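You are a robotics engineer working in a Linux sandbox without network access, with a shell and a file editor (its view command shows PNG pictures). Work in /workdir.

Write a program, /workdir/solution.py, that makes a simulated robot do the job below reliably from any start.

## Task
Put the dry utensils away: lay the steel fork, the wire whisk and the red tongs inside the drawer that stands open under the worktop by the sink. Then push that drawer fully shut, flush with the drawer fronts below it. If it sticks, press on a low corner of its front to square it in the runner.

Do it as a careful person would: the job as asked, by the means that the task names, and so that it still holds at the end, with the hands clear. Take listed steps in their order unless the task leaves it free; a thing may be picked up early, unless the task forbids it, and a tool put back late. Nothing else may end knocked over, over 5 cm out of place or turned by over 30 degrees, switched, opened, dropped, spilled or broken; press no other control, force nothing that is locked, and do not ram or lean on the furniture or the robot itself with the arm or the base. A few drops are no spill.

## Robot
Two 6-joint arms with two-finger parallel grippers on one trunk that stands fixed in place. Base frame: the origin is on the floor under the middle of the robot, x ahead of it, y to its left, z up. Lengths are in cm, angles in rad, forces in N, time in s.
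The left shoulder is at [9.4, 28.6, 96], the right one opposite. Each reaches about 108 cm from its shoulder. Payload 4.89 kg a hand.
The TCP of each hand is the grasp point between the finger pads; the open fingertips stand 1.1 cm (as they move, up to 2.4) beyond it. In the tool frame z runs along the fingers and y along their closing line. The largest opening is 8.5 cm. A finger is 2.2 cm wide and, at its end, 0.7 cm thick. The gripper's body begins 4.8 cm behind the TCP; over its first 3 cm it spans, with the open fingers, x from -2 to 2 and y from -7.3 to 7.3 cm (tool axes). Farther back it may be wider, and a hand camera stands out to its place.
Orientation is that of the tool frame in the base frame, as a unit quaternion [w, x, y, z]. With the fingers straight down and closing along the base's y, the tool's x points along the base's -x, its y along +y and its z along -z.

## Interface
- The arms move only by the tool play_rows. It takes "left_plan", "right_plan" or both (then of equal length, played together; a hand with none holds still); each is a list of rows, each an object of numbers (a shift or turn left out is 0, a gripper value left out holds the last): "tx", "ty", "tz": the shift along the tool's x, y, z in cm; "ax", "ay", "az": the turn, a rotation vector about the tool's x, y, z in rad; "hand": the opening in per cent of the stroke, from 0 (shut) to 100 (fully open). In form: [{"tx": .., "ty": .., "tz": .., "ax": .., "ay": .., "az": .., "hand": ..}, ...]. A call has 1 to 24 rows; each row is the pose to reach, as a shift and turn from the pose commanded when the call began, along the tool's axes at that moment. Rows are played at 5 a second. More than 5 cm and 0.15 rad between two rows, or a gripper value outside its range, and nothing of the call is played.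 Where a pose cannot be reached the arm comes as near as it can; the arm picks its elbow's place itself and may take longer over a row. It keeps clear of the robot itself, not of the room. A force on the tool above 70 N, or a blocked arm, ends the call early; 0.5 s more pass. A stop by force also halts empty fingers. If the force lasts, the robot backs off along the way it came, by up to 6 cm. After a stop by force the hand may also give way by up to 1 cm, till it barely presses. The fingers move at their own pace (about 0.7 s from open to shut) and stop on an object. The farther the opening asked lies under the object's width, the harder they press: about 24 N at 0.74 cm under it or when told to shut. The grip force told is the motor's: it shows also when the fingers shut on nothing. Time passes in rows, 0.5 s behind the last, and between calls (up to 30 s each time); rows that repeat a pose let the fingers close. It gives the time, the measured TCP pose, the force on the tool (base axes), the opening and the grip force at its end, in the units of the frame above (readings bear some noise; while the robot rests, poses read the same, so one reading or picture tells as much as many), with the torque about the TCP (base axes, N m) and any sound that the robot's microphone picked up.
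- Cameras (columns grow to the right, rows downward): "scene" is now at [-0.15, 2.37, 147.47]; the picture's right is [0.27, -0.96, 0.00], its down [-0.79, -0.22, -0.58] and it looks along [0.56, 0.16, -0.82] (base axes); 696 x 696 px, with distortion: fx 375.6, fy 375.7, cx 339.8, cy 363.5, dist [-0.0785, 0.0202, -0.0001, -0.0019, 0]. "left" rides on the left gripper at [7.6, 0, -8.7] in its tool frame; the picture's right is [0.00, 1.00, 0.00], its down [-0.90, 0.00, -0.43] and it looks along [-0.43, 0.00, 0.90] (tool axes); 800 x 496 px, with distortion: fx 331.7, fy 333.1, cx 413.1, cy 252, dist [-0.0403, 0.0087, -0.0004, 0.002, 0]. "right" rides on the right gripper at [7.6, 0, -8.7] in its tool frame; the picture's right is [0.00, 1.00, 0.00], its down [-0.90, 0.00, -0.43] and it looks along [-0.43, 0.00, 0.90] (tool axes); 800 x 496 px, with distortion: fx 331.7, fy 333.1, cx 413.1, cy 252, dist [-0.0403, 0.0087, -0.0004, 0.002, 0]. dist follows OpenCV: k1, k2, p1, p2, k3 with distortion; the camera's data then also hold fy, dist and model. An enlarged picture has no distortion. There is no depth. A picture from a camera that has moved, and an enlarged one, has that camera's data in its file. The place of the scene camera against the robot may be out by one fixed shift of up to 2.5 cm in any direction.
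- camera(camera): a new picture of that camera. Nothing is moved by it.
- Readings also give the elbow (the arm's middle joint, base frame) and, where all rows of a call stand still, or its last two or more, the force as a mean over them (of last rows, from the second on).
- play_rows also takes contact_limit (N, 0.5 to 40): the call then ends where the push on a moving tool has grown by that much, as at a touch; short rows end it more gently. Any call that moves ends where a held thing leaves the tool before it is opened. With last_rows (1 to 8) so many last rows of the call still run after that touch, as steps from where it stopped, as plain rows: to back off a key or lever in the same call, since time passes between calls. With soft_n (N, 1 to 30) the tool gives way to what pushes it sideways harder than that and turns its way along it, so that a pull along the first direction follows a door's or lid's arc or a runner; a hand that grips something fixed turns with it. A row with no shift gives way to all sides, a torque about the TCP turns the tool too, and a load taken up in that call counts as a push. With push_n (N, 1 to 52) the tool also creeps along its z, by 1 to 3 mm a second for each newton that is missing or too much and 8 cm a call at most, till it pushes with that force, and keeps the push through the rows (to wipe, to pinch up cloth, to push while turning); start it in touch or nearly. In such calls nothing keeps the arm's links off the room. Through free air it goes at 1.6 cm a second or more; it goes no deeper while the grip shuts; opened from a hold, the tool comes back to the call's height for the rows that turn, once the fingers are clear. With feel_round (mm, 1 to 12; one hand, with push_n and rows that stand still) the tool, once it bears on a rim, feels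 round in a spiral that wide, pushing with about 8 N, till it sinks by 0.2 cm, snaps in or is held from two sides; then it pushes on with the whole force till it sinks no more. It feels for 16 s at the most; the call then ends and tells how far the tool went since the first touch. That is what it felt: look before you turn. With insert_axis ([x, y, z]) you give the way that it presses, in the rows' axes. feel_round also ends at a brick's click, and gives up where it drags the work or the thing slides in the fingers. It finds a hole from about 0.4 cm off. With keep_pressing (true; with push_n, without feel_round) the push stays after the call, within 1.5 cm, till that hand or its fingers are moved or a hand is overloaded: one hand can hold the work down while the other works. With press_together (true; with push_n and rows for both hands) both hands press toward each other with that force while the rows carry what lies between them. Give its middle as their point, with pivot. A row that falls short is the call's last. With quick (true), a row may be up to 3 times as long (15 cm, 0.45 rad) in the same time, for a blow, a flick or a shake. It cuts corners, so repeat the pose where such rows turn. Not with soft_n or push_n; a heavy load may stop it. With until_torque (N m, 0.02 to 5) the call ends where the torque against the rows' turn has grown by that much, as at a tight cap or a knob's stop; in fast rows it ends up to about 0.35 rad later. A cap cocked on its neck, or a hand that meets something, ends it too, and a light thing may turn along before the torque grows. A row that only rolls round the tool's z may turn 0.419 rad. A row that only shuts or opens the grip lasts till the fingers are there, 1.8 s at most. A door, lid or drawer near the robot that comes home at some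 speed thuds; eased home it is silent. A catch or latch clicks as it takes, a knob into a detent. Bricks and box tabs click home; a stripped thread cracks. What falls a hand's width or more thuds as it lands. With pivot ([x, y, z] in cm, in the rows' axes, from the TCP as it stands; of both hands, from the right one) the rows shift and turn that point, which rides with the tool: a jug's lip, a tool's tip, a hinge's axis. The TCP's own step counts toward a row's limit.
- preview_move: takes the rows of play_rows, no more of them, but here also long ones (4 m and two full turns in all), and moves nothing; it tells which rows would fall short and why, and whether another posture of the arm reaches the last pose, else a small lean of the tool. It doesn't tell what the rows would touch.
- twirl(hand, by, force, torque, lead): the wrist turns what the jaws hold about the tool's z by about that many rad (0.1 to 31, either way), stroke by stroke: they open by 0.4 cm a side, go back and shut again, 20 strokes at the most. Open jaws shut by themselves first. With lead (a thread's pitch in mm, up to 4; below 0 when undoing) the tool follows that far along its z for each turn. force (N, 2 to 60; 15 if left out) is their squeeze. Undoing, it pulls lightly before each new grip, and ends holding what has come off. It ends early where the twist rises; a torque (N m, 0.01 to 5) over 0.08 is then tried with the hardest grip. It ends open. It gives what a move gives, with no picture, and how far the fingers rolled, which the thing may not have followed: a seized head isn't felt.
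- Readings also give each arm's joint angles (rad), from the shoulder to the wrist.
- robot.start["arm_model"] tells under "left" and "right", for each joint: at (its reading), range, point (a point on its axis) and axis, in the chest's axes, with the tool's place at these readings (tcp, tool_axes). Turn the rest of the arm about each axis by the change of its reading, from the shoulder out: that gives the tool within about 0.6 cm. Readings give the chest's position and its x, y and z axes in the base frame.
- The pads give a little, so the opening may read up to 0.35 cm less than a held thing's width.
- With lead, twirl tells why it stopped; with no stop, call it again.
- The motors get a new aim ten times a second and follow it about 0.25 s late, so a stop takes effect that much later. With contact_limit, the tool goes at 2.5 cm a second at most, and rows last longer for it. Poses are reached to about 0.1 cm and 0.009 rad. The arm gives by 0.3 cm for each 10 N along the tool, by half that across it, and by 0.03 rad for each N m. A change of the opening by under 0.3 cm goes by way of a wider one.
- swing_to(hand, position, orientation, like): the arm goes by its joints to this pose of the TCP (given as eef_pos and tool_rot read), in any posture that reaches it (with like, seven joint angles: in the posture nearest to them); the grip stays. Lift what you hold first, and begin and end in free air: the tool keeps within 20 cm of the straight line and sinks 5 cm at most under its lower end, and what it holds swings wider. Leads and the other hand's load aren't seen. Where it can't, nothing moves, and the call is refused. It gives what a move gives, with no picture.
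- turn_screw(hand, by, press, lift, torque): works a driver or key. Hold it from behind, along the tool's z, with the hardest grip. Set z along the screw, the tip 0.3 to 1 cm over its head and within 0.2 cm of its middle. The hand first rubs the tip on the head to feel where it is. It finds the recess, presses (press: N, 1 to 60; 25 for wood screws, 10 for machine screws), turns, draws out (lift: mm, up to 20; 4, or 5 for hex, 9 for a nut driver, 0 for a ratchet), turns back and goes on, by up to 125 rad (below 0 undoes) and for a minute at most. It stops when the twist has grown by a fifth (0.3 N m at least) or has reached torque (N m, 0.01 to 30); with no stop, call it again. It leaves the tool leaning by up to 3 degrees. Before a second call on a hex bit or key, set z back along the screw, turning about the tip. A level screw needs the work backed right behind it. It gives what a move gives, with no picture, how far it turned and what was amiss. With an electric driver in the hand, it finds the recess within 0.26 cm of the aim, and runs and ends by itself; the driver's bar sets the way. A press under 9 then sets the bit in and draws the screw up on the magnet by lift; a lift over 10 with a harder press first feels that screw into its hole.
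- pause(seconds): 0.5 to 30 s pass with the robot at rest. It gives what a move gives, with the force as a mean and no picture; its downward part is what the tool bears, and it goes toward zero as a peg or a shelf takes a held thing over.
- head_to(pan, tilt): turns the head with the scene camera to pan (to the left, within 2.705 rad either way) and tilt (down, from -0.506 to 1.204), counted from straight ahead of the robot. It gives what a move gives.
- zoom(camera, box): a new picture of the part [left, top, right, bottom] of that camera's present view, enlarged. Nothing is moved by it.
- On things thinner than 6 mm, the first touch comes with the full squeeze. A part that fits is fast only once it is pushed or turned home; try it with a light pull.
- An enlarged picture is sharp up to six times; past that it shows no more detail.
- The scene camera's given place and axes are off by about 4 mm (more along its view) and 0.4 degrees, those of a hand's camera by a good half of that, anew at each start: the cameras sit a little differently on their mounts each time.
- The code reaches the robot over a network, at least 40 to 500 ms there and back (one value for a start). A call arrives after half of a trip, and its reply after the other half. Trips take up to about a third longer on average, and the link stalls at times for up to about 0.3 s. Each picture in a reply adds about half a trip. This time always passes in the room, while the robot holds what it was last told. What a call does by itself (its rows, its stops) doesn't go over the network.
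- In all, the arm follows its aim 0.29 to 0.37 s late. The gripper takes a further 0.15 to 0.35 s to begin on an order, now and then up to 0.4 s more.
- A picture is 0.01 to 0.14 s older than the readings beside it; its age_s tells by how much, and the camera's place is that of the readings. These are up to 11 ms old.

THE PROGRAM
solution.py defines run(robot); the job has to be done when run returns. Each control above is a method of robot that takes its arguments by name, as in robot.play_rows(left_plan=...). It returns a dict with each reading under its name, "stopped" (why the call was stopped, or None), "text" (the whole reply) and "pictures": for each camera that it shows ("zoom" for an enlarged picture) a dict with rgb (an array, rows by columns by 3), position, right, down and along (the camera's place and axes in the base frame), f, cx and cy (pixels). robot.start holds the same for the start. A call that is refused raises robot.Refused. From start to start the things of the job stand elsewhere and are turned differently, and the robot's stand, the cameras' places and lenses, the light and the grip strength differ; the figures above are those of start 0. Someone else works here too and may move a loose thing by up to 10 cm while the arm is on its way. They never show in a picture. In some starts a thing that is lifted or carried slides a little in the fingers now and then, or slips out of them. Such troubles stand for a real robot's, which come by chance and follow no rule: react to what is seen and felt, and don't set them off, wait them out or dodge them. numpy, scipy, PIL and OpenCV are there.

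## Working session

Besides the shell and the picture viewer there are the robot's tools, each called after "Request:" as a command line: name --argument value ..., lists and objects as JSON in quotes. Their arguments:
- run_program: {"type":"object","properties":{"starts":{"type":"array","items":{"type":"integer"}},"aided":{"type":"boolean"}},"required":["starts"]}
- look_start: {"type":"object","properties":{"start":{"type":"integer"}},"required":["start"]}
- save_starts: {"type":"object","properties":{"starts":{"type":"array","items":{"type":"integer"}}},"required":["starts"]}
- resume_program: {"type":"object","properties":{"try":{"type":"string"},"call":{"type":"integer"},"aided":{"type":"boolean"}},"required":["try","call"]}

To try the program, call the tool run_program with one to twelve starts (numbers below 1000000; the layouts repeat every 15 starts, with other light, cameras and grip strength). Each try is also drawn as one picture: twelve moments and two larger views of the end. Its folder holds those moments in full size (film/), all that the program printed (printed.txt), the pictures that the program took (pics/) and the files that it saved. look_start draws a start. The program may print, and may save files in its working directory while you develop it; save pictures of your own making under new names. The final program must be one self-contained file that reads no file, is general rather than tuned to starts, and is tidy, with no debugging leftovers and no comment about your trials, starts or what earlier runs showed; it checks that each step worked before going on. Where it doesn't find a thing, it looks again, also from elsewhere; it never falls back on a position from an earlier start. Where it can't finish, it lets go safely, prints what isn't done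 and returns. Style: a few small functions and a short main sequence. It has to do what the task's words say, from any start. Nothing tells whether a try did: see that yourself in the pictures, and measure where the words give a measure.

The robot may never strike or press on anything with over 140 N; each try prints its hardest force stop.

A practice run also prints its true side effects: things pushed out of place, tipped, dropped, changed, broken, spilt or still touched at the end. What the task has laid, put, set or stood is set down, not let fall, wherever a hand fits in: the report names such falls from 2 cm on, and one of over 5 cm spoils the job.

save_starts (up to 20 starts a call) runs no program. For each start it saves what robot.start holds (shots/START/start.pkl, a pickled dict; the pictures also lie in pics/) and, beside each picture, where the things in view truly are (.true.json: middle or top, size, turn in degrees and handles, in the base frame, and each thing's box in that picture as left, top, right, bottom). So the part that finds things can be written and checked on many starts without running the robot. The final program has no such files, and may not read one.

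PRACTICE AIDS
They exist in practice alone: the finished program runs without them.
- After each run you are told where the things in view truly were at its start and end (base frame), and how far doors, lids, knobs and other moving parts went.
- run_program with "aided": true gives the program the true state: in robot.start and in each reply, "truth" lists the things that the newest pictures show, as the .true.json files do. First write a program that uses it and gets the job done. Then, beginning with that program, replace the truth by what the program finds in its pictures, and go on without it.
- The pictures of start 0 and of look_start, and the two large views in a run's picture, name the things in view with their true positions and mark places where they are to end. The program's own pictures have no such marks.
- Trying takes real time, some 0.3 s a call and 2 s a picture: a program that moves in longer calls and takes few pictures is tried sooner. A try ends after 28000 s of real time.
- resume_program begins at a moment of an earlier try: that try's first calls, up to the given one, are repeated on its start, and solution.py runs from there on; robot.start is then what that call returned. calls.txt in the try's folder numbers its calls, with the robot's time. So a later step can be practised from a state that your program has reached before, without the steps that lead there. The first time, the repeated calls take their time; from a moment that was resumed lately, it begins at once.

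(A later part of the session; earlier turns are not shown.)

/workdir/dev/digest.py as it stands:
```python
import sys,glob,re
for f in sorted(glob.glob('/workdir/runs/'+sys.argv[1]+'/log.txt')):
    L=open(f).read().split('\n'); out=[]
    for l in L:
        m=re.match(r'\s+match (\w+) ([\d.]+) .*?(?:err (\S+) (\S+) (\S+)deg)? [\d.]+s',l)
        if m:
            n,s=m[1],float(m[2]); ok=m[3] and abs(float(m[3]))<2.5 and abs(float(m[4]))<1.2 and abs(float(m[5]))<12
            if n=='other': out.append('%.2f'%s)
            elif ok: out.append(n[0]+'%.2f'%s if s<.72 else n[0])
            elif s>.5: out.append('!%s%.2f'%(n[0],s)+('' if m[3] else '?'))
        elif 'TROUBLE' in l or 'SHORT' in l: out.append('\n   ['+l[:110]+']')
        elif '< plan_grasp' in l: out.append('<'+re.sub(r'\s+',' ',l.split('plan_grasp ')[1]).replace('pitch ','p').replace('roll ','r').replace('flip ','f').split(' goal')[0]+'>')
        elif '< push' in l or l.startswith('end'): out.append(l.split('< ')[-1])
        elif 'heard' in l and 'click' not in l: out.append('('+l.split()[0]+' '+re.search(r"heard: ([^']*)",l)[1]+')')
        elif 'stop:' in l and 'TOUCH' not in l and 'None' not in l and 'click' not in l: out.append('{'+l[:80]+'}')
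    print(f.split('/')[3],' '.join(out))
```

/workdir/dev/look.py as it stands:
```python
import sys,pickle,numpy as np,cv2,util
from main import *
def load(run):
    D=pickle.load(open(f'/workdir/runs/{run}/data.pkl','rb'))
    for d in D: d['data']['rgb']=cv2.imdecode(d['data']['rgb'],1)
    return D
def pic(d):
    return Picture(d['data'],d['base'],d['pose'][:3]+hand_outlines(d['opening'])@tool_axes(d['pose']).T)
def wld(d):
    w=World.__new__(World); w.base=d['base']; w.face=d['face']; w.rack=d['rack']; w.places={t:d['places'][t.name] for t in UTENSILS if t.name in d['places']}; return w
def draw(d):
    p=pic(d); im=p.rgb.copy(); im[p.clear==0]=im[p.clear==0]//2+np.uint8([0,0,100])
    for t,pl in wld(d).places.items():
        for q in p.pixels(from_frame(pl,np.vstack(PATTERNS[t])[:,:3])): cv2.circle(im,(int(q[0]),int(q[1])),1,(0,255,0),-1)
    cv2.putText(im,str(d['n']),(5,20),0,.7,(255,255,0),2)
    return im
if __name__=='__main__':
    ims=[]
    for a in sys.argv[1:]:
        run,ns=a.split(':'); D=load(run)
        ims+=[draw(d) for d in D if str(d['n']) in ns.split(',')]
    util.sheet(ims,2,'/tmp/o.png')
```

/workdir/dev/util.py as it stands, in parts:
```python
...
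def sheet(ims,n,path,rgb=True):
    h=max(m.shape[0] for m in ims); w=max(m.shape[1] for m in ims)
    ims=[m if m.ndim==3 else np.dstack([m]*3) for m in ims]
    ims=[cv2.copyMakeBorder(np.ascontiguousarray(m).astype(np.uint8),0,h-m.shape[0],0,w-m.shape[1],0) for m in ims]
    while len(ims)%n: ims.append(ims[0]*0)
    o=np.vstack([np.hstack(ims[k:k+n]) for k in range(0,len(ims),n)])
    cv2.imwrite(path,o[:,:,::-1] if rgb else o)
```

Request:
run_program --starts '[97,112,102,100,101,90,104,91,92,96,99,127]' --aided true

```text
start 97: the program ran to its end; ended at 190 s after 92 calls; force stops 0; side effects: none; picture: runs/019_start97/film.png
truly, at the start (base frame, cm): fork middle [67.2, -6.4, 92.1], turned 8.0 degrees; top sink drawer inside top [49.9, -23.9, 76.8], turned -90.0 degrees; whisk middle [55.5, -32.1, 93.7], turned -102.0 degrees; tongs middle [58.5, 12.2, 92.7], turned -93.0 degrees; top sink drawer middle [43.3, -23.9, 78.7], slid to 30.0 (shut 0.0, open 47.5)
truly, at the end (base frame, cm): fork middle [66.7, -10.1, 77.8], turned 44.0 degrees; whisk middle [64.7, -32.0, 79.4], turned -92.0 degrees; tongs middle [68.1, -28.6, 78.2], turned 91.0 degrees; top sink drawer middle [73.3, -23.9, 78.7], slid to -0.0 (shut 0.0, open 47.5)
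truly, parts that move: top sink drawer slides from 0 (shut) to 475 (open) mm: 300 at the start, 0 to 300 on the way, -0 at the end; second sink drawer slides from 0 (shut) to 475 (open) mm: 0 at the start, 0 to 0 on the way, -0 at the end; right sink cupboard door turns from 0 (shut) to 94 (open) degrees: 0 at the start, 0 to 0 on the way, 0 at the end; third sink drawer slides from 0 (shut) to 475 (open) mm: 0 at the start, 0 to 0 on the way, 0 at the end
The drawer is shut.

start 112: the program ran to its end; ended at 187 s after 90 calls; force stops 0; side effects: none; picture: runs/019_start112/film.png
truly, at the start (base frame, cm): fork middle [67.2, -6.4, 92.1], turned 8.0 degrees; top sink drawer inside top [49.9, -23.9, 76.8], turned -90.0 degrees; whisk middle [55.5, -32.1, 93.7], turned -102.0 degrees; tongs middle [58.5, 12.2, 92.7], turned -93.0 degrees; top sink drawer middle [43.3, -23.9, 78.7], slid to 30.0 (shut 0.0, open 47.5)
truly, at the end (base frame, cm): fork middle [66.7, -10.1, 77.8], turned 45.0 degrees; whisk middle [64.7, -31.8, 79.4], turned -91.0 degrees; tongs middle [68.0, -29.2, 78.2], turned 90.0 degrees; top sink drawer middle [73.3, -23.9, 78.7], slid to -0.0 (shut 0.0, open 47.5)
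truly, parts that move: top sink drawer slides from 0 (shut) to 475 (open) mm: 300 at the start, 0 to 300 on the way, -0 at the end; second sink drawer slides from 0 (shut) to 475 (open) mm: 0 at the start, 0 to 0 on the way, -0 at the end; right sink cupboard door turns from 0 (shut) to 94 (open) degrees: 0 at the start, 0 to 0 on the way, 0 at the end; third sink drawer slides from 0 (shut) to 475 (open) mm: 0 at the start, 0 to 0 on the way, 0 at the end
The drawer is shut.

start 102: the program ran to its end; ended at 247 s after 109 calls; force stops 0; side effects: none; picture: runs/019_start102/film.png
truly, at the start (base frame, cm): fork middle [76.5, 2.4, 92.1], turned 56.0 degrees; top sink drawer inside top [54.9, -28.9, 76.8], turned -90.0 degrees; whisk middle [65.2, -33.8, 93.7], turned -72.0 degrees; tongs middle [60.8, 5.8, 92.5], turned -92.0 degrees; top sink drawer middle [48.3, -28.9, 78.7], slid to 30.0 (shut 0.0, open 47.5)
truly, at the end (base frame, cm): fork middle [72.6, -14.3, 77.8], turned 45.0 degrees; whisk middle [70.2, -36.8, 79.4], turned -91.0 degrees; tongs middle [73.5, -33.2, 78.2], turned 90.0 degrees; top sink drawer middle [78.3, -28.9, 78.7], slid to -0.0 (shut 0.0, open 47.5); second sink drawer middle [78.3, -28.9, 64.1], slid to -0.0 (shut 0.0, open 47.5)
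truly, parts that move: top sink drawer slides from 0 (shut) to 475 (open) mm: 300 at the start, 0 to 300 on the way, -0 at the end; second sink drawer slides from 0 (shut) to 475 (open) mm: 0 at the start, 0 to 0 on the way, -0 at the end; third sink drawer slides from 0 (shut) to 475 (open) mm: 0 at the start, 0 to 0 on the way, 0 at the end
Looking again, because the whisk slipped out.
The drawer is shut.

start 100: the program ran to its end; ended at 194 s after 91 calls; force stops 0; side effects: none; picture: runs/019_start100/film.png
truly, at the start (base frame, cm): fork middle [76.4, 29.8, 92.1], turned 135.0 degrees; top sink drawer inside top [80.4, -2.8, 76.8], turned -45.0 degrees; whisk middle [84.4, -3.5, 93.7], turned 139.0 degrees; tongs middle [75.9, 23.1, 92.5], turned -44.0 degrees; top sink drawer middle [75.7, -7.5, 78.7], slid to 30.0 (shut 0.0, open 47.5); sponge middle [79.2, 48.1, 92.6]
truly, at the end (base frame, cm): fork middle [82.4, 19.1, 77.8], turned 90.0 degrees; whisk middle [95.9, 2.1, 79.4], turned 136.0 degrees; tongs middle [101.5, 6.3, 78.2], turned -45.0 degrees; top sink drawer middle [96.9, 13.8, 78.7], slid to -0.0 (shut 0.0, open 47.5); second sink drawer middle [96.9, 13.8, 64.1], slid to -0.0 (shut 0.0, open 47.5)
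truly, parts that move: top sink drawer slides from 0 (shut) to 475 (open) mm: 300 at the start, 0 to 300 on the way, -0 at the end; second sink drawer slides from 0 (shut) to 475 (open) mm: 0 at the start, 0 to 0 on the way, -0 at the end; third sink drawer slides from 0 (shut) to 475 (open) mm: 0 at the start, 0 to 0 on the way, 0 at the end
The drawer is shut.

start 101: the program ran to its end; ended at 203 s after 89 calls; force stops 0; side effects: none; picture: runs/019_start101/film.png
truly, at the start (base frame, cm): fork middle [51.9, 48.1, 92.1], turned -56.0 degrees; top sink drawer inside top [59.2, 11.3, 76.8], turned -45.0 degrees; whisk middle [68.9, 12.7, 93.7], turned -66.0 degrees; tongs middle [46.4, 31.6, 92.3], turned -13.0 degrees; top sink drawer middle [54.5, 6.6, 78.7], slid to 30.0 (shut 0.0, open 47.5); sponge middle [58.0, 62.2, 92.6]
truly, at the end (base frame, cm): fork middle [61.1, 33.8, 77.8], turned -90.0 degrees; whisk middle [75.8, 16.4, 79.4], turned -46.0 degrees; tongs middle [76.0, 20.7, 78.2], turned 135.0 degrees; top sink drawer middle [75.7, 27.9, 78.7], slid to -0.0 (shut 0.0, open 47.5); second sink drawer middle [75.7, 27.9, 64.1], slid to -0.0 (shut 0.0, open 47.5)
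truly, parts that move: top sink drawer slides from 0 (shut) to 475 (open) mm: 300 at the start, 0 to 300 on the way, -0 at the end; second sink drawer slides from 0 (shut) to 475 (open) mm: 0 at the start, 0 to 0 on the way, -0 at the end; third sink drawer slides from 0 (shut) to 475 (open) mm: 0 at the start, 0 to 0 on the way, 0 at the end
The drawer is shut.

start 90: the program ran to its end; ended at 201 s after 89 calls; force stops 0; side effects: none; picture: runs/019_start90/film.png
truly, at the start (base frame, cm): fork middle [55.6, 54.2, 92.1], turned 126.0 degrees; top sink drawer inside top [59.2, 18.4, 76.8], turned -45.0 degrees; whisk middle [64.2, 22.6, 93.7], turned 173.0 degrees; tongs middle [41.7, 39.7, 92.5], turned -33.0 degrees; top sink drawer middle [54.5, 13.7, 78.7], slid to 30.0 (shut 0.0, open 47.5); dish rack middle [89.8, 37.5, 97.3], turned -45.0 degrees; sponge middle [58.0, 69.3, 92.6]; dish brush middle [74.2, 67.2, 93.0], turned 25.0 degrees
truly, at the end (base frame, cm): fork middle [61.4, 39.5, 77.8], turned 90.0 degrees; whisk middle [75.3, 22.8, 79.4], turned 135.0 degrees; tongs middle [80.4, 27.2, 78.2], turned -45.0 degrees; top sink drawer middle [75.7, 34.9, 78.7], slid to -0.0 (shut 0.0, open 47.5); second sink drawer middle [75.7, 34.9, 64.1], slid to -0.0 (shut 0.0, open 47.5)
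truly, parts that move: top sink drawer slides from 0 (shut) to 475 (open) mm: 300 at the start, -0 to 300 on the way, -0 at the end; second sink drawer slides from 0 (shut) to 475 (open) mm: 0 at the start, 0 to 0 on the way, -0 at the end; third sink drawer slides from 0 (shut) to 475 (open) mm: 0 at the start, 0 to 0 on the way, 0 at the end
The drawer is shut.

start 104: the program ran to its end; ended at 210 s after 102 calls; force stops 0; side effects: none; picture: runs/019_start104/film.png
truly, at the start (base frame, cm): fork middle [82.8, 22.1, 92.1], turned -52.0 degrees; top sink drawer inside top [87.5, -9.9, 76.8], turned -45.0 degrees; whisk middle [100.5, -10.7, 93.7], turned -48.0 degrees; tongs middle [73.8, 10.5, 92.5], turned -49.0 degrees; top sink drawer middle [82.8, -14.6, 78.7], slid to 30.0 (shut 0.0, open 47.5)
truly, at the end (base frame, cm): fork middle [89.5, 12.5, 77.8], turned -90.0 degrees; whisk middle [103.7, -4.5, 79.2], turned -49.0 degrees; tongs middle [104.5, -0.9, 78.2], turned 135.0 degrees; top sink drawer middle [104.0, 6.6, 78.7], slid to -0.0 (shut 0.0, open 47.5); second sink drawer middle [104.0, 6.6, 64.1], slid to -0.0 (shut 0.0, open 47.5)
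truly, parts that move: top sink drawer slides from 0 (shut) to 475 (open) mm: 300 at the start, 0 to 300 on the way, -0 at the end; second sink drawer slides from 0 (shut) to 475 (open) mm: 0 at the start, 0 to 0 on the way, -0 at the end; third sink drawer slides from 0 (shut) to 475 (open) mm: 0 at the start, 0 to 0 on the way, 0 at the end
The drawer is shut.

start 91: the program ran to its end; ended at 289 s after 118 calls; force stops 0; side effects: none; picture: runs/019_start91/film.png
truly, at the start (base frame, cm): fork middle [72.1, 32.1, 92.1], turned 130.0 degrees; top sink drawer inside top [80.4, -2.8, 76.8], turned -45.0 degrees; whisk middle [88.6, 0.8, 93.7], turned 138.0 degrees; tongs middle [59.0, 25.9, 92.5], turned 123.0 degrees; top sink drawer middle [75.7, -7.5, 78.7], slid to 30.0 (shut 0.0, open 47.5)
truly, at the end (base frame, cm): whisk middle [96.0, 3.0, 79.3], turned 137.0 degrees; tongs middle [97.8, 7.5, 78.2], turned 136.0 degrees; top sink drawer middle [96.9, 13.8, 78.7], slid to -0.0 (shut 0.0, open 47.5); second sink drawer middle [96.9, 13.8, 64.1], slid to -0.0 (shut 0.0, open 47.5)
truly, parts that move: top sink drawer slides from 0 (shut) to 475 (open) mm: 300 at the start, -0 to 300 on the way, -0 at the end; second sink drawer slides from 0 (shut) to 475 (open) mm: 0 at the start, 0 to 0 on the way, -0 at the end; third sink drawer slides from 0 (shut) to 475 (open) mm: 0 at the start, 0 to 0 on the way, 0 at the end
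Looking again, because the left hand was held up: stopped in row 1 (left hand): the held thing left the tool; the commanded pose is now the measured one.
The drawer is shut.

start 92: the program ran to its end; ended at 227 s after 124 calls; force stops 0; side effects: none; picture: runs/019_start92/film.png
truly, at the start (base frame, cm): fork middle [77.4, 28.1, 92.1], turned -42.0 degrees; top sink drawer inside top [80.4, -2.8, 76.8], turned -45.0 degrees; whisk middle [94.5, -8.9, 93.7], turned -67.0 degrees; tongs middle [67.0, 28.6, 92.5], turned 129.0 degrees; top sink drawer middle [75.7, -7.5, 78.7], slid to 30.0 (shut 0.0, open 47.5); tap spout middle [61.4, 81.2, 118.2], turned to 0.0 degrees (shut 0.0, open 60.0); tap lever middle [71.1, 82.5, 98.2], turned to 0.0 degrees (shut 0.0, open 40.0); sponge middle [79.2, 48.1, 92.6]
truly, at the end (base frame, cm): fork middle [85.1, -18.2, 79.1], turned -42.0 degrees; top sink drawer inside top [80.4, -2.8, 76.8], turned -45.0 degrees; whisk middle [76.2, -19.3, 79.2], turned -48.0 degrees; tongs middle [77.0, -15.4, 78.2], turned 135.0 degrees; top sink drawer middle [75.7, -7.5, 78.7], slid to 30.0 (shut 0.0, open 47.5)
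truly, parts that move: top sink drawer slides from 0 (shut) to 475 (open) mm: 300 at the start, 300 to 300 on the way, 300 at the end; tap spout turns from 0 (shut) to 60 (open) degrees: 0 at the start, 0 to 0 on the way, 0 at the end; tap lever turns from 0 (shut) to 40 (open) degrees: 0 at the start, 0 to 0 on the way, 0 at the end; second sink drawer slides from 0 (shut) to 475 (open) mm: 0 at the start, 0 to 0 on the way, 0 at the end
Looking again, because the left hand was held up: stopped in row 8 (left hand): the held thing left the tool; the commanded pose is now the measured one.
Not done: the fork is not in the drawer.
Not done: the drawer is not shut.

start 96: the program ran to its end; ended at 241 s after 101 calls; force stops 0; side effects: none; picture: runs/019_start96/film.png
truly, at the start (base frame, cm): fork middle [88.8, 2.2, 92.1], turned 98.0 degrees; top sink drawer inside top [69.9, -23.9, 76.8], turned -90.0 degrees; whisk middle [73.5, -31.6, 93.7], turned -75.0 degrees; tongs middle [74.8, 11.7, 92.7], turned -114.0 degrees; top sink drawer middle [63.3, -23.9, 78.7], slid to 30.0 (shut 0.0, open 47.5)
truly, at the end (base frame, cm): fork middle [86.3, -9.5, 77.8], turned -45.0 degrees; whisk middle [83.7, -33.1, 79.2], turned -96.0 degrees; tongs middle [87.9, -33.1, 78.2], turned 90.0 degrees; top sink drawer middle [93.3, -23.9, 78.7], slid to -0.0 (shut 0.0, open 47.5); second sink drawer middle [93.3, -23.9, 64.1], slid to -0.0 (shut 0.0, open 47.5)
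truly, parts that move: top sink drawer slides from 0 (shut) to 475 (open) mm: 300 at the start, -0 to 300 on the way, -0 at the end; second sink drawer slides from 0 (shut) to 475 (open) mm: 0 at the start, 0 to 0 on the way, -0 at the end; third sink drawer slides from 0 (shut) to 475 (open) mm: 0 at the start, 0 to 0 on the way, 0 at the end
Looking again, because the whisk is not seen where it lay.
The drawer is shut.

start 99: the program ran to its end; ended at 196 s after 97 calls; force stops 0; side effects: none; picture: runs/019_start99/film.png
truly, at the start (base frame, cm): fork middle [71.1, 35.1, 92.1], turned 128.0 degrees; top sink drawer inside top [80.4, -2.8, 76.8], turned -45.0 degrees; whisk middle [87.1, -5.8, 93.7], turned -55.0 degrees; tongs middle [65.8, 23.9, 92.5], turned 159.0 degrees; top sink drawer middle [75.7, -7.5, 78.7], slid to 30.0 (shut 0.0, open 47.5); sponge middle [79.2, 48.1, 92.6]
truly, at the end (base frame, cm): fork middle [83.2, 19.5, 77.8], turned 90.0 degrees; whisk middle [97.5, 2.5, 79.4], turned -46.0 degrees; tongs middle [97.9, 6.9, 78.2], turned 135.0 degrees; top sink drawer middle [96.9, 13.8, 78.7], slid to -0.0 (shut 0.0, open 47.5); second sink drawer middle [96.9, 13.8, 64.1], slid to -0.0 (shut 0.0, open 47.5)
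truly, parts that move: top sink drawer slides from 0 (shut) to 475 (open) mm: 300 at the start, 0 to 300 on the way, -0 at the end; second sink drawer slides from 0 (shut) to 475 (open) mm: 0 at the start, 0 to 0 on the way, -0 at the end; third sink drawer slides from 0 (shut) to 475 (open) mm: 0 at the start, 0 to 0 on the way, 0 at the end
The drawer is shut.

start 127: the program ran to its end; ended at 210 s after 90 calls; force stops 0; side effects: none; picture: runs/019_start127/film.png
truly, at the start (base frame, cm): fork middle [67.2, -6.4, 92.1], turned 8.0 degrees; top sink drawer inside top [49.9, -23.9, 76.8], turned -90.0 degrees; whisk middle [55.5, -32.1, 93.7], turned -102.0 degrees; tongs middle [58.5, 12.2, 92.7], turned -93.0 degrees; top sink drawer middle [43.3, -23.9, 78.7], slid to 30.0 (shut 0.0, open 47.5)
truly, at the end (base frame, cm): fork middle [67.0, -9.9, 77.8], turned 45.0 degrees; whisk middle [65.2, -32.6, 79.4], turned -90.0 degrees; tongs middle [68.6, -28.5, 78.2], turned 90.0 degrees; top sink drawer middle [73.3, -23.9, 78.7], slid to -0.0 (shut 0.0, open 47.5); second sink drawer middle [73.3, -23.9, 64.1], slid to -0.0 (shut 0.0, open 47.5)
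truly, parts that move: top sink drawer slides from 0 (shut) to 475 (open) mm: 300 at the start, 0 to 300 on the way, -0 at the end; second sink drawer slides from 0 (shut) to 475 (open) mm: 0 at the start, 0 to 0 on the way, -0 at the end; third sink drawer slides from 0 (shut) to 475 (open) mm: 0 at the start, 0 to 0 on the way, 0 at the end
The drawer is shut.
```

```bash
cd /workdir/dev; cp main.py ../solution.py; sed -i "s/and 'None' not in l: out/and 'None' not in l and 'click' not in l: out/" digest.py; python digest.py '019*'
```

```text
019_start100 0.85 0.92 1.00 t0.66 w t f <left at -1.3 f3 p0 r0 o3.2> f f f f <right at -4.0 f3 p0 r-12 o5.2> w w w w <left at -1.0 f0 p-12 r0 o7.0> t t t t push -0.01 end 91 194.0
019_start101 0.92 0.97 0.97 w t f <left at -1.3 f3 p0 r0 o3.2> f f f f <left at -4.0 f3 p0 r0 o5.2> w w w w <left at -1.0 f0 p0 r0 o7.0> t t t t push -0.00 end 89 203.0
019_start102 0.83 0.98 0.99 w t f0.71 f <left at -1.3 f0 p0 r0 o3.2> f f f f <right at -4.0 f0 p0 r0 o5.2> w w w 
   [47 < lay TROUBLE the whisk slipped out] w <right at -4.0 f3 p0 r0 o4.0> w w w w <right at -1.0 f3 p0 r0 o7.0> t t t t push -0.00 end 109 246.4
019_start104 0.86 0.94 0.94 w t !f0.52 f <left at -1.3 f3 p0 r0 o3.2> f f f f <right at -4.0 f0 p-12 r25 o5.2> w0.65 w0.71 <right at -4.0 f0 p0 r25 o5.2> w0.66 w w w <right at -1.0 f0 p0 r6 o7.0> t t t t push 0.01 end 102 210.1
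019_start112 0.83 0.96 0.84 w f0.67 t f <right at -1.3 f0 p0 r0 o3.2> f f f f <right at -4.0 f3 p0 r0 o5.2> w w w w <right at -1.0 f3 p0 r0 o7.0> t t t t push 0.01 end 90 186.9
019_start127 0.74 0.84 0.93 w f0.63 t f <right at -1.3 f0 p0 r0 o3.2> f f f f <right at -4.0 f3 p0 r0 o5.2> w w w w <right at -1.0 f3 p0 r0 o7.0> t t t t push 0.01 end 90 209.5
019_start90 0.91 0.98 0.97 w t f <left at -1.3 f0 p0 r0 o3.2> f f f f <left at -4.0 f3 p0 r0 o5.2> w w w w <left at -1.0 f0 p12 r0 o7.0> t t t t push 0.01 end 89 200.6
019_start91 0.85 0.92 0.97 w t f <left at -1.3 f0 p0 r0 o3.2> f f f f <left at -4.0 f3 p25 r0 o5.2> w w0.66 w0.58 {45 t=101   stop: row 1 (left hand): the held thing left the tool [] [array([ 7.1} 
   [45 < lay TROUBLE the left hand was held up: stopped in row 1 (left hand): the held thing left the tool; the co] w <right at -4.0 f3 p0 r-25 o4.0> w w <right at -4.0 f3 p12 r-35 o5.2> w0.71 w0.71 w0.71 w <left at -1.0 f3 p12 r0 o7.0> t t t t push -0.00 end 118 288.9
019_start92 0.78 0.87 0.92 w t f <left at -1.3 f0 p0 r0 o3.2> f f f {25 t=40   stop: row 8 (left hand): the held thing left the tool [] [array([-23.6} 
   [25 < lay TROUBLE the left hand was held up: stopped in row 8 (left hand): the held thing left the tool; the co] !f0.55 <right at -4.0 f3 p0 r18 o5.2> w w w w <left at -1.0 f3 p12 r0 o7.0> t t t t t w !f0.56 t w0.68 f0.48 t w f0.56 end 124 226.3
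019_start96 0.76 0.97 0.97 w t f <left at -1.3 f0 p25 r0 o3.2> f f f f <right at -4.0 f0 p0 r0 o5.2> w0.70 !w0.80 <right at -4.0 f0 p0 r0 o5.2> w0.70 w w w <right at 1.0 f3 p12 r0 o7.0> t t t t push 0.02 end 101 240.5
019_start97 0.84 0.96 0.98 w f0.65 t f <right at -1.3 f0 p0 r0 o3.2> f f f f <right at -4.0 f3 p0 r0 o5.2> !w0.75 <right at -4.0 f3 p0 r0 o5.2> w w w w <right at -1.0 f3 p0 r0 o7.0> t t t t push 0.01 end 92 189.8
019_start99 0.83 0.92 0.87 w t f <left at -1.3 f0 p0 r0 o3.2> f f <left at -1.3 f0 p0 r0 o3.2> f f f f <left at -4.0 f3 p-12 r0 o5.2> w w w w <left at -1.0 f0 p12 r0 o7.0> t t t t push 0.00 end 97 196.2
```

```bash
cd /workdir/runs/019_start92; sed -n 18,140p log.txt | grep -v "^[0-9]* [<>] \(take\|lay\|clear\)" | cut -c1-150 | grep -v "t=.*zoom\|t=.*camera" | head -80
```

```text
    match tongs 0.97 [-31.2  14.7  91. ] 174 true [-31.9  15.2  92.5] err -0.8 0.5 0deg 0.6s
    match fork 0.92 [-24.3  20.4  91. ] 2 true [-24.3  20.7  92.1] err 0.1 -0.4 -1deg 0.6s
13 < survey 
13 > plan_grasp fork
13 < plan_grasp left at -1.3 flip 0 pitch 0 roll 0 o3.2 goal [-14.  -12.   76.8  45. ]
    match fork 0.90 [-24.7  20.7  91. ] 3 true [-24.3  20.7  92.1] err -0.3 -0.1 0deg 0.3s
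    match fork 0.92 [-24.6  20.7  91. ] 3 true [-24.3  20.7  92.1] err -0.2 -0.1 -0deg 0.3s
20 t=33   stop: row 10 (left hand): TOUCH [] [array([-25.7,  20.7,  93.3,   0. ,  -0. ,   0. ])]
    match fork 1.00 [-24.6  20.7  91. ] 3 true [-24.3  20.7  92.1] err -0.2 -0.1 0deg 0.2s
25 t=40   stop: row 8 (left hand): the held thing left the tool [] [array([-23.6,   5.8,  98.6,  -0. ,  -0. ,   0.1])]
27 > survey
    match fork 0.31 [16.1  4.1 91. ] -19 true [-24.   15.4  93.8] err 34.7 -23.1 -37deg 0.5s
    match fork 0.47 [-23.5  16.8  91. ] -5 true [-24.   15.4  93.8] err 0.9 1.1 -23deg 0.8s
    match fork 0.31 [ 8.7  6.2 91. ] -20 true [-24.   15.4  93.8] err 28.2 -18.8 -38deg 0.7s
    match fork 0.32 [20.8  3.2 76.8] -12 true [-24.   15.4  93.8] err 38.9 -25.4 -30deg 0.5s
    match fork 0.32 [16.3  4.  91. ] -18 true [-24.   15.4  93.8] err 34.8 -23.3 -36deg 0.5s
    match fork 0.44 [-51.   34.4  91. ] 95 true [-24.   15.4  93.8] err -19.9 26.3 77deg 0.6s
    match fork 0.49 [-22.8  16.8  91. ] -2 true [-24.   15.4  93.8] err 1.5 1.0 -20deg 0.5s
    match fork 0.28 [23.1 -4.  76.8] 97 true [-24.   15.4  93.8] err 38.8 -33.0 79deg 0.3s
    match fork 0.30 [16.3  4.  91. ] -23 true [-24.   15.4  93.8] err 34.8 -23.2 -40deg 0.4s
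    match fork 0.49 [-49.6  38.3  91. ] 97 true [-24.   15.4  93.8] err -17.3 29.6 80deg 0.5s
    match fork 0.30 [-19.9  16.1  91. ] -12 true [-24.   15.4  93.8] err 4.1 -0.6 -30deg 0.6s
    match fork 0.55 [-23.5  -3.4  76.8] 83 true [-24.   15.4  93.8] err -5.3 -18.1 65deg 0.3s
54 < survey 
54 > plan_grasp whisk
54 < plan_grasp right at -4.0 flip 3 pitch 0 roll 18 o5.2 goal [  8.  -14.   76.8   0. ]
    match whisk 0.85 [13.8  7.  91. ] -22 true [13.9  6.6 93.7] err -0.3 0.3 0deg 0.3s
    match whisk 0.87 [14.   6.9 91. ] -22 true [13.9  6.6 93.7] err 0.0 0.3 0deg 0.4s
61 t=102   stop: row 10 (right hand): TOUCH [] [array([10.3,  8. , 93.9,  0.3, -0.1,  2.8])]
    match whisk 0.97 [13.3  7.1 91. ] -22 true [13.9  6.6 93.7] err -0.7 0.3 0deg 0.3s
71 t=122   stop: row 10 (right hand): TOUCH [] [array([  4.1, -14. ,  79.8,  -0. ,  -0. ,   3.1])]
    match whisk 0.89 [  8.2 -13.8  76.8] 1 true [  8.2 -13.6  79.2] err -0.0 -0.2 3deg 0.3s
76 > plan_grasp tongs
76 < plan_grasp left at -1.0 flip 3 pitch 12 roll 0 o7.0 goal [  6.   -9.   76.8 180. ]
    match tongs 0.90 [-31.8  15.   91. ] 175 true [-31.9  15.2  92.5] err -0.1 0.2 1deg 0.1s
    match tongs 0.86 [-32.   15.1  91. ] 173 true [-31.9  15.2  92.5] err 0.1 0.1 -0deg 0.1s
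84 t=148   stop: row 11 (left hand): TOUCH [] [array([-31.1,  14.9,  92.8,  -0. ,  -0.2,  -0.1])]
    match tongs 0.87 [-31.9  15.2  91. ] 174 true [-31.9  15.2  92.5] err 0.0 0.1 -0deg 0.1s
92 t=169   stop: row 10 (left hand): TOUCH [] [array([ 7. , -8.9, 79.5,  0. , -0.2, -0. ])]
    match tongs 0.76 [ 6.3 -9.  76.8] -180 true [ 6.1 -8.9 78.2] err -0.2 0.1 0deg 0.1s
97 > survey
    match fork 0.15 [-14.8  26.4  91. ] -45 true [13.8 -6.7 79.1] err -26.9 34.5 -48deg 0.3s
    match fork 0.47 [-49.6  38.2  91. ] 98 true [13.8 -6.7 79.1] err -61.1 47.9 95deg 0.4s
    match fork 0.24 [-35.1  28.8  91. ] 14 true [13.8 -6.7 79.1] err -47.0 37.8 11deg 0.4s
    match tongs 1.04 [ 6.6 -9.  76.8] -180 true [ 6.1 -8.9 78.2] err -0.6 0.1 0deg 0.1s
    match whisk 0.91 [  8.3 -14.3  76.8] 1 true [  8.2 -13.7  79.2] err 0.1 -0.6 5deg 0.3s
    match fork 0.56 [-23.5  -3.4  76.8] 82 true [13.8 -6.7 79.1] err -37.1 5.1 79deg 0.3s
    match fork 0.21 [20.8 19.  91. ] -171 true [13.8 -6.7 79.1] err 8.3 25.3 -174deg 0.5s
    match fork 0.47 [-51.   34.4  91. ] 95 true [13.8 -6.7 79.1] err -62.7 44.2 92deg 0.5s
    match fork 0.17 [-35.7  29.5  91. ] 20 true [13.8 -6.7 79.1] err -47.6 38.6 18deg 0.4s
    match tongs 0.95 [ 6.5 -9.3 76.8] 180 true [ 6.1 -8.9 78.2] err -0.5 0.4 0deg 0.1s
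    match whisk 0.68 [  8.1 -14.5  76.8] -1 true [  8.2 -13.7  79.2] err -0.1 -0.7 2deg 0.3s
    match fork 0.48 [14.4 -6.4 76.8] -3 true [13.8 -6.7 79.1] err 0.7 0.3 -6deg 0.4s
    match fork 0.21 [20.9 19.1 91. ] -170 true [13.8 -6.7 79.1] err 8.4 25.4 -173deg 0.5s
    match fork 0.42 [-47.3  19.5  91. ] 92 true [13.8 -6.7 79.1] err -59.7 29.1 89deg 0.6s
    match fork 0.18 [-35.6  29.9  91. ] 17 true [13.8 -6.7 79.1] err -47.5 39.0 14deg 0.6s
    match tongs 0.89 [ 6.7 -9.3 76.8] 180 true [ 6.1 -8.9 78.2] err -0.6 0.4 -0deg 0.1s
    match whisk 0.76 [  8.1 -14.6  76.8] 0 true [  8.2 -13.7  79.2] err -0.1 -0.9 3deg 0.3s
    match fork 0.56 [14.2 -6.6 76.8] 0 true [13.8 -6.7 79.1] err 0.4 0.0 -3deg 0.4s
124 < survey 
end 124 226.3
```

View /workdir/runs/019_start92/film.png

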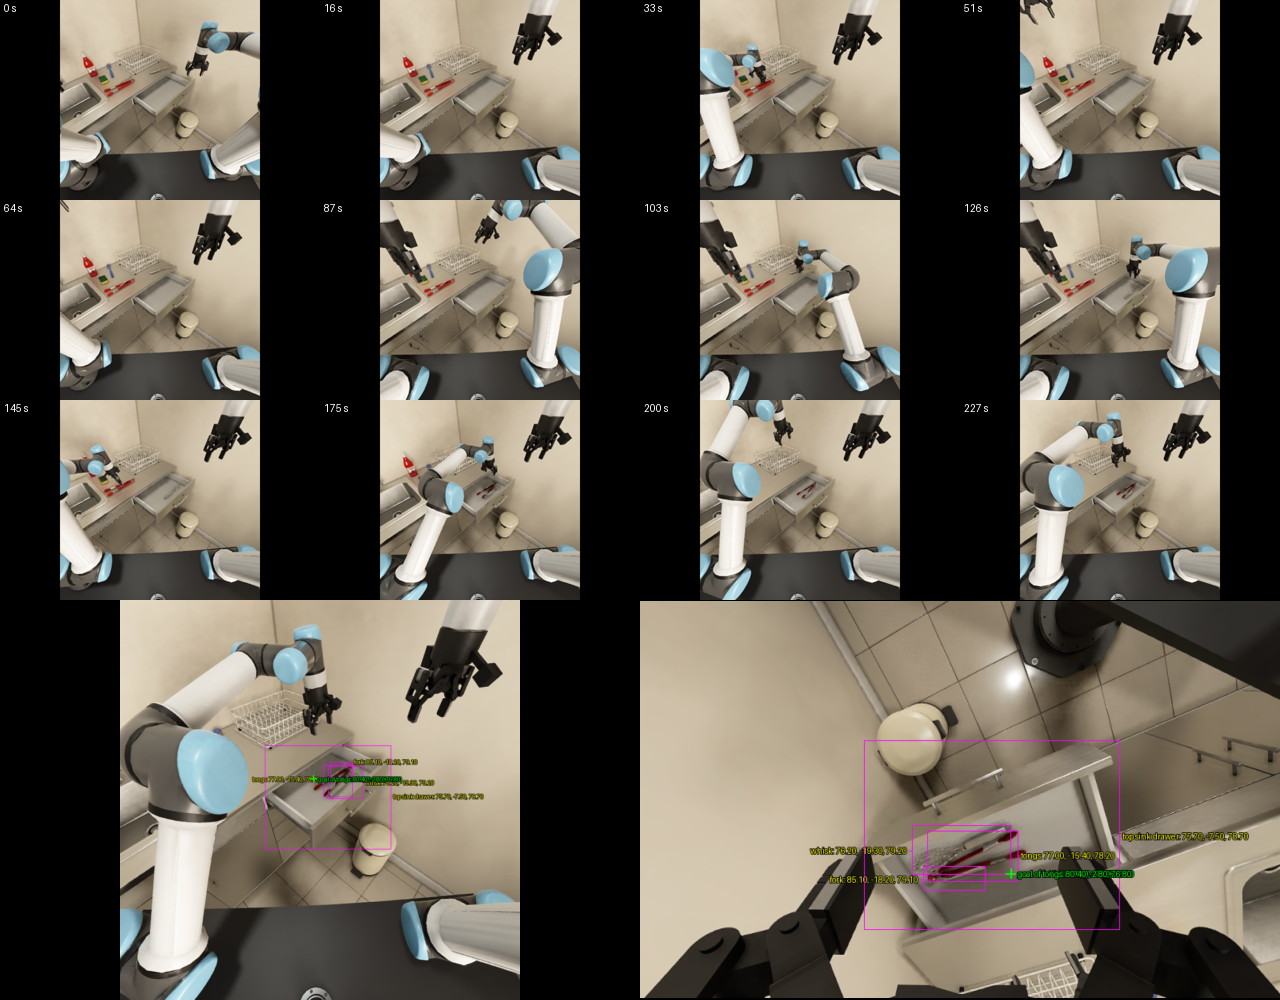

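```bash
cd /workdir/dev; export OMP_NUM_THREADS=1 OPENBLAS_NUM_THREADS=1; grep "t=.*\(zoom\|camera\)" ../runs/019_start92/log.txt | cut -c1-70 | sed -n '9,40p' | tr '\n' ';'; python - <<'E'
import look,util,cv2,numpy as np
D=look.load('019_start92'); ns=[d['n'] for d in D]; print(ns)
ims=[]
for d in D:
    if d['n'] in (ns[8],ns[13],ns[23],ns[24],ns[26],ns[-1]):
        im=d['data']['rgb'].copy(); cv2.putText(im,str(d['n']),(5,20),0,.7,(255,255,0),2); ims.append(im)
util.sheet(ims,2,'/tmp/o.png')
E
```

```text
30 t=48 zoom left eye [ -8.1  -0.8 130.7];32 t=51 zoom left eye [-39.1   8.1 148.3];34 t=54 zoom left eye [-19.5   1.6 137.7];36 t=57 zoom left eye [ -6.2 -13.7 120.4];38 t=60 zoom left eye [ -8.2  -0.8 131.1];40 t=64 zoom left eye [-50.2   8.5 150.2];42 t=67 zoom left eye [-30.1   9.  141.9];44 t=72 zoom left eye [-14.7 -19.4 117. ];47 t=79 zoom right eye [ 13.  -11.9 121. ];50 t=84 zoom right eye [-28.3 -20.8 112.9];52 t=87 zoom right eye [  0.4 -14.4 128.7];54 t=90 zoom right eye [  2.6 -24.9 118. ];56 t=95 camera right eye [ 15.5  -1.  114.5];59 t=98 camera right eye [ 15.3   1.2 107. ];65 t=106 camera right eye [ 16.3   2.6 102.1];76 t=128 camera right eye [ 11.5 -13.9 107.4];79 t=141 camera left eye [-42.6  15.9 113.5];82 t=144 camera left eye [-41.1  15.8 105.7];86 t=149 camera left eye [-40.4  16.2 100.5];97 t=175 camera left eye [ -2.8  -9.  105.4];100 t=182 zoom right eye [ 13.  -12.4 121.1];103 t=187 zoom right eye [-28.2 -20.4 112.3];105 t=190 zoom right eye [  0.6 -14.2 128.9];107 t=192 zoom right eye [  2.5 -25.5 118.3];110 t=200 zoom left eye [ -7.7  -0.8 131. ];112 t=204 zoom left eye [-50.8   8.5 150.3];114 t=208 zoom left eye [-29.8   9.2 141.9];116 t=211 zoom left eye [-14.7 -19.7 116.9];118 t=216 zoom left eye [ -7.7  -0.6 130.9];120 t=219 zoom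 left eye [-39.    8.1 148.1];122 t=222 zoom left eye [-20.2   2.  138.2];124 t=226 zoom left eye [ -5.8 -14.2 120.3];[6, 8, 10, 13, 15, 18, 22, 30, 32, 34, 36, 38, 40, 42, 44, 47, 50, 52, 54, 56, 59, 65, 76, 79, 82, 86, 97, 100, 103, 105, 107, 110, 112, 114, 116, 118, 120, 122, 124]
```

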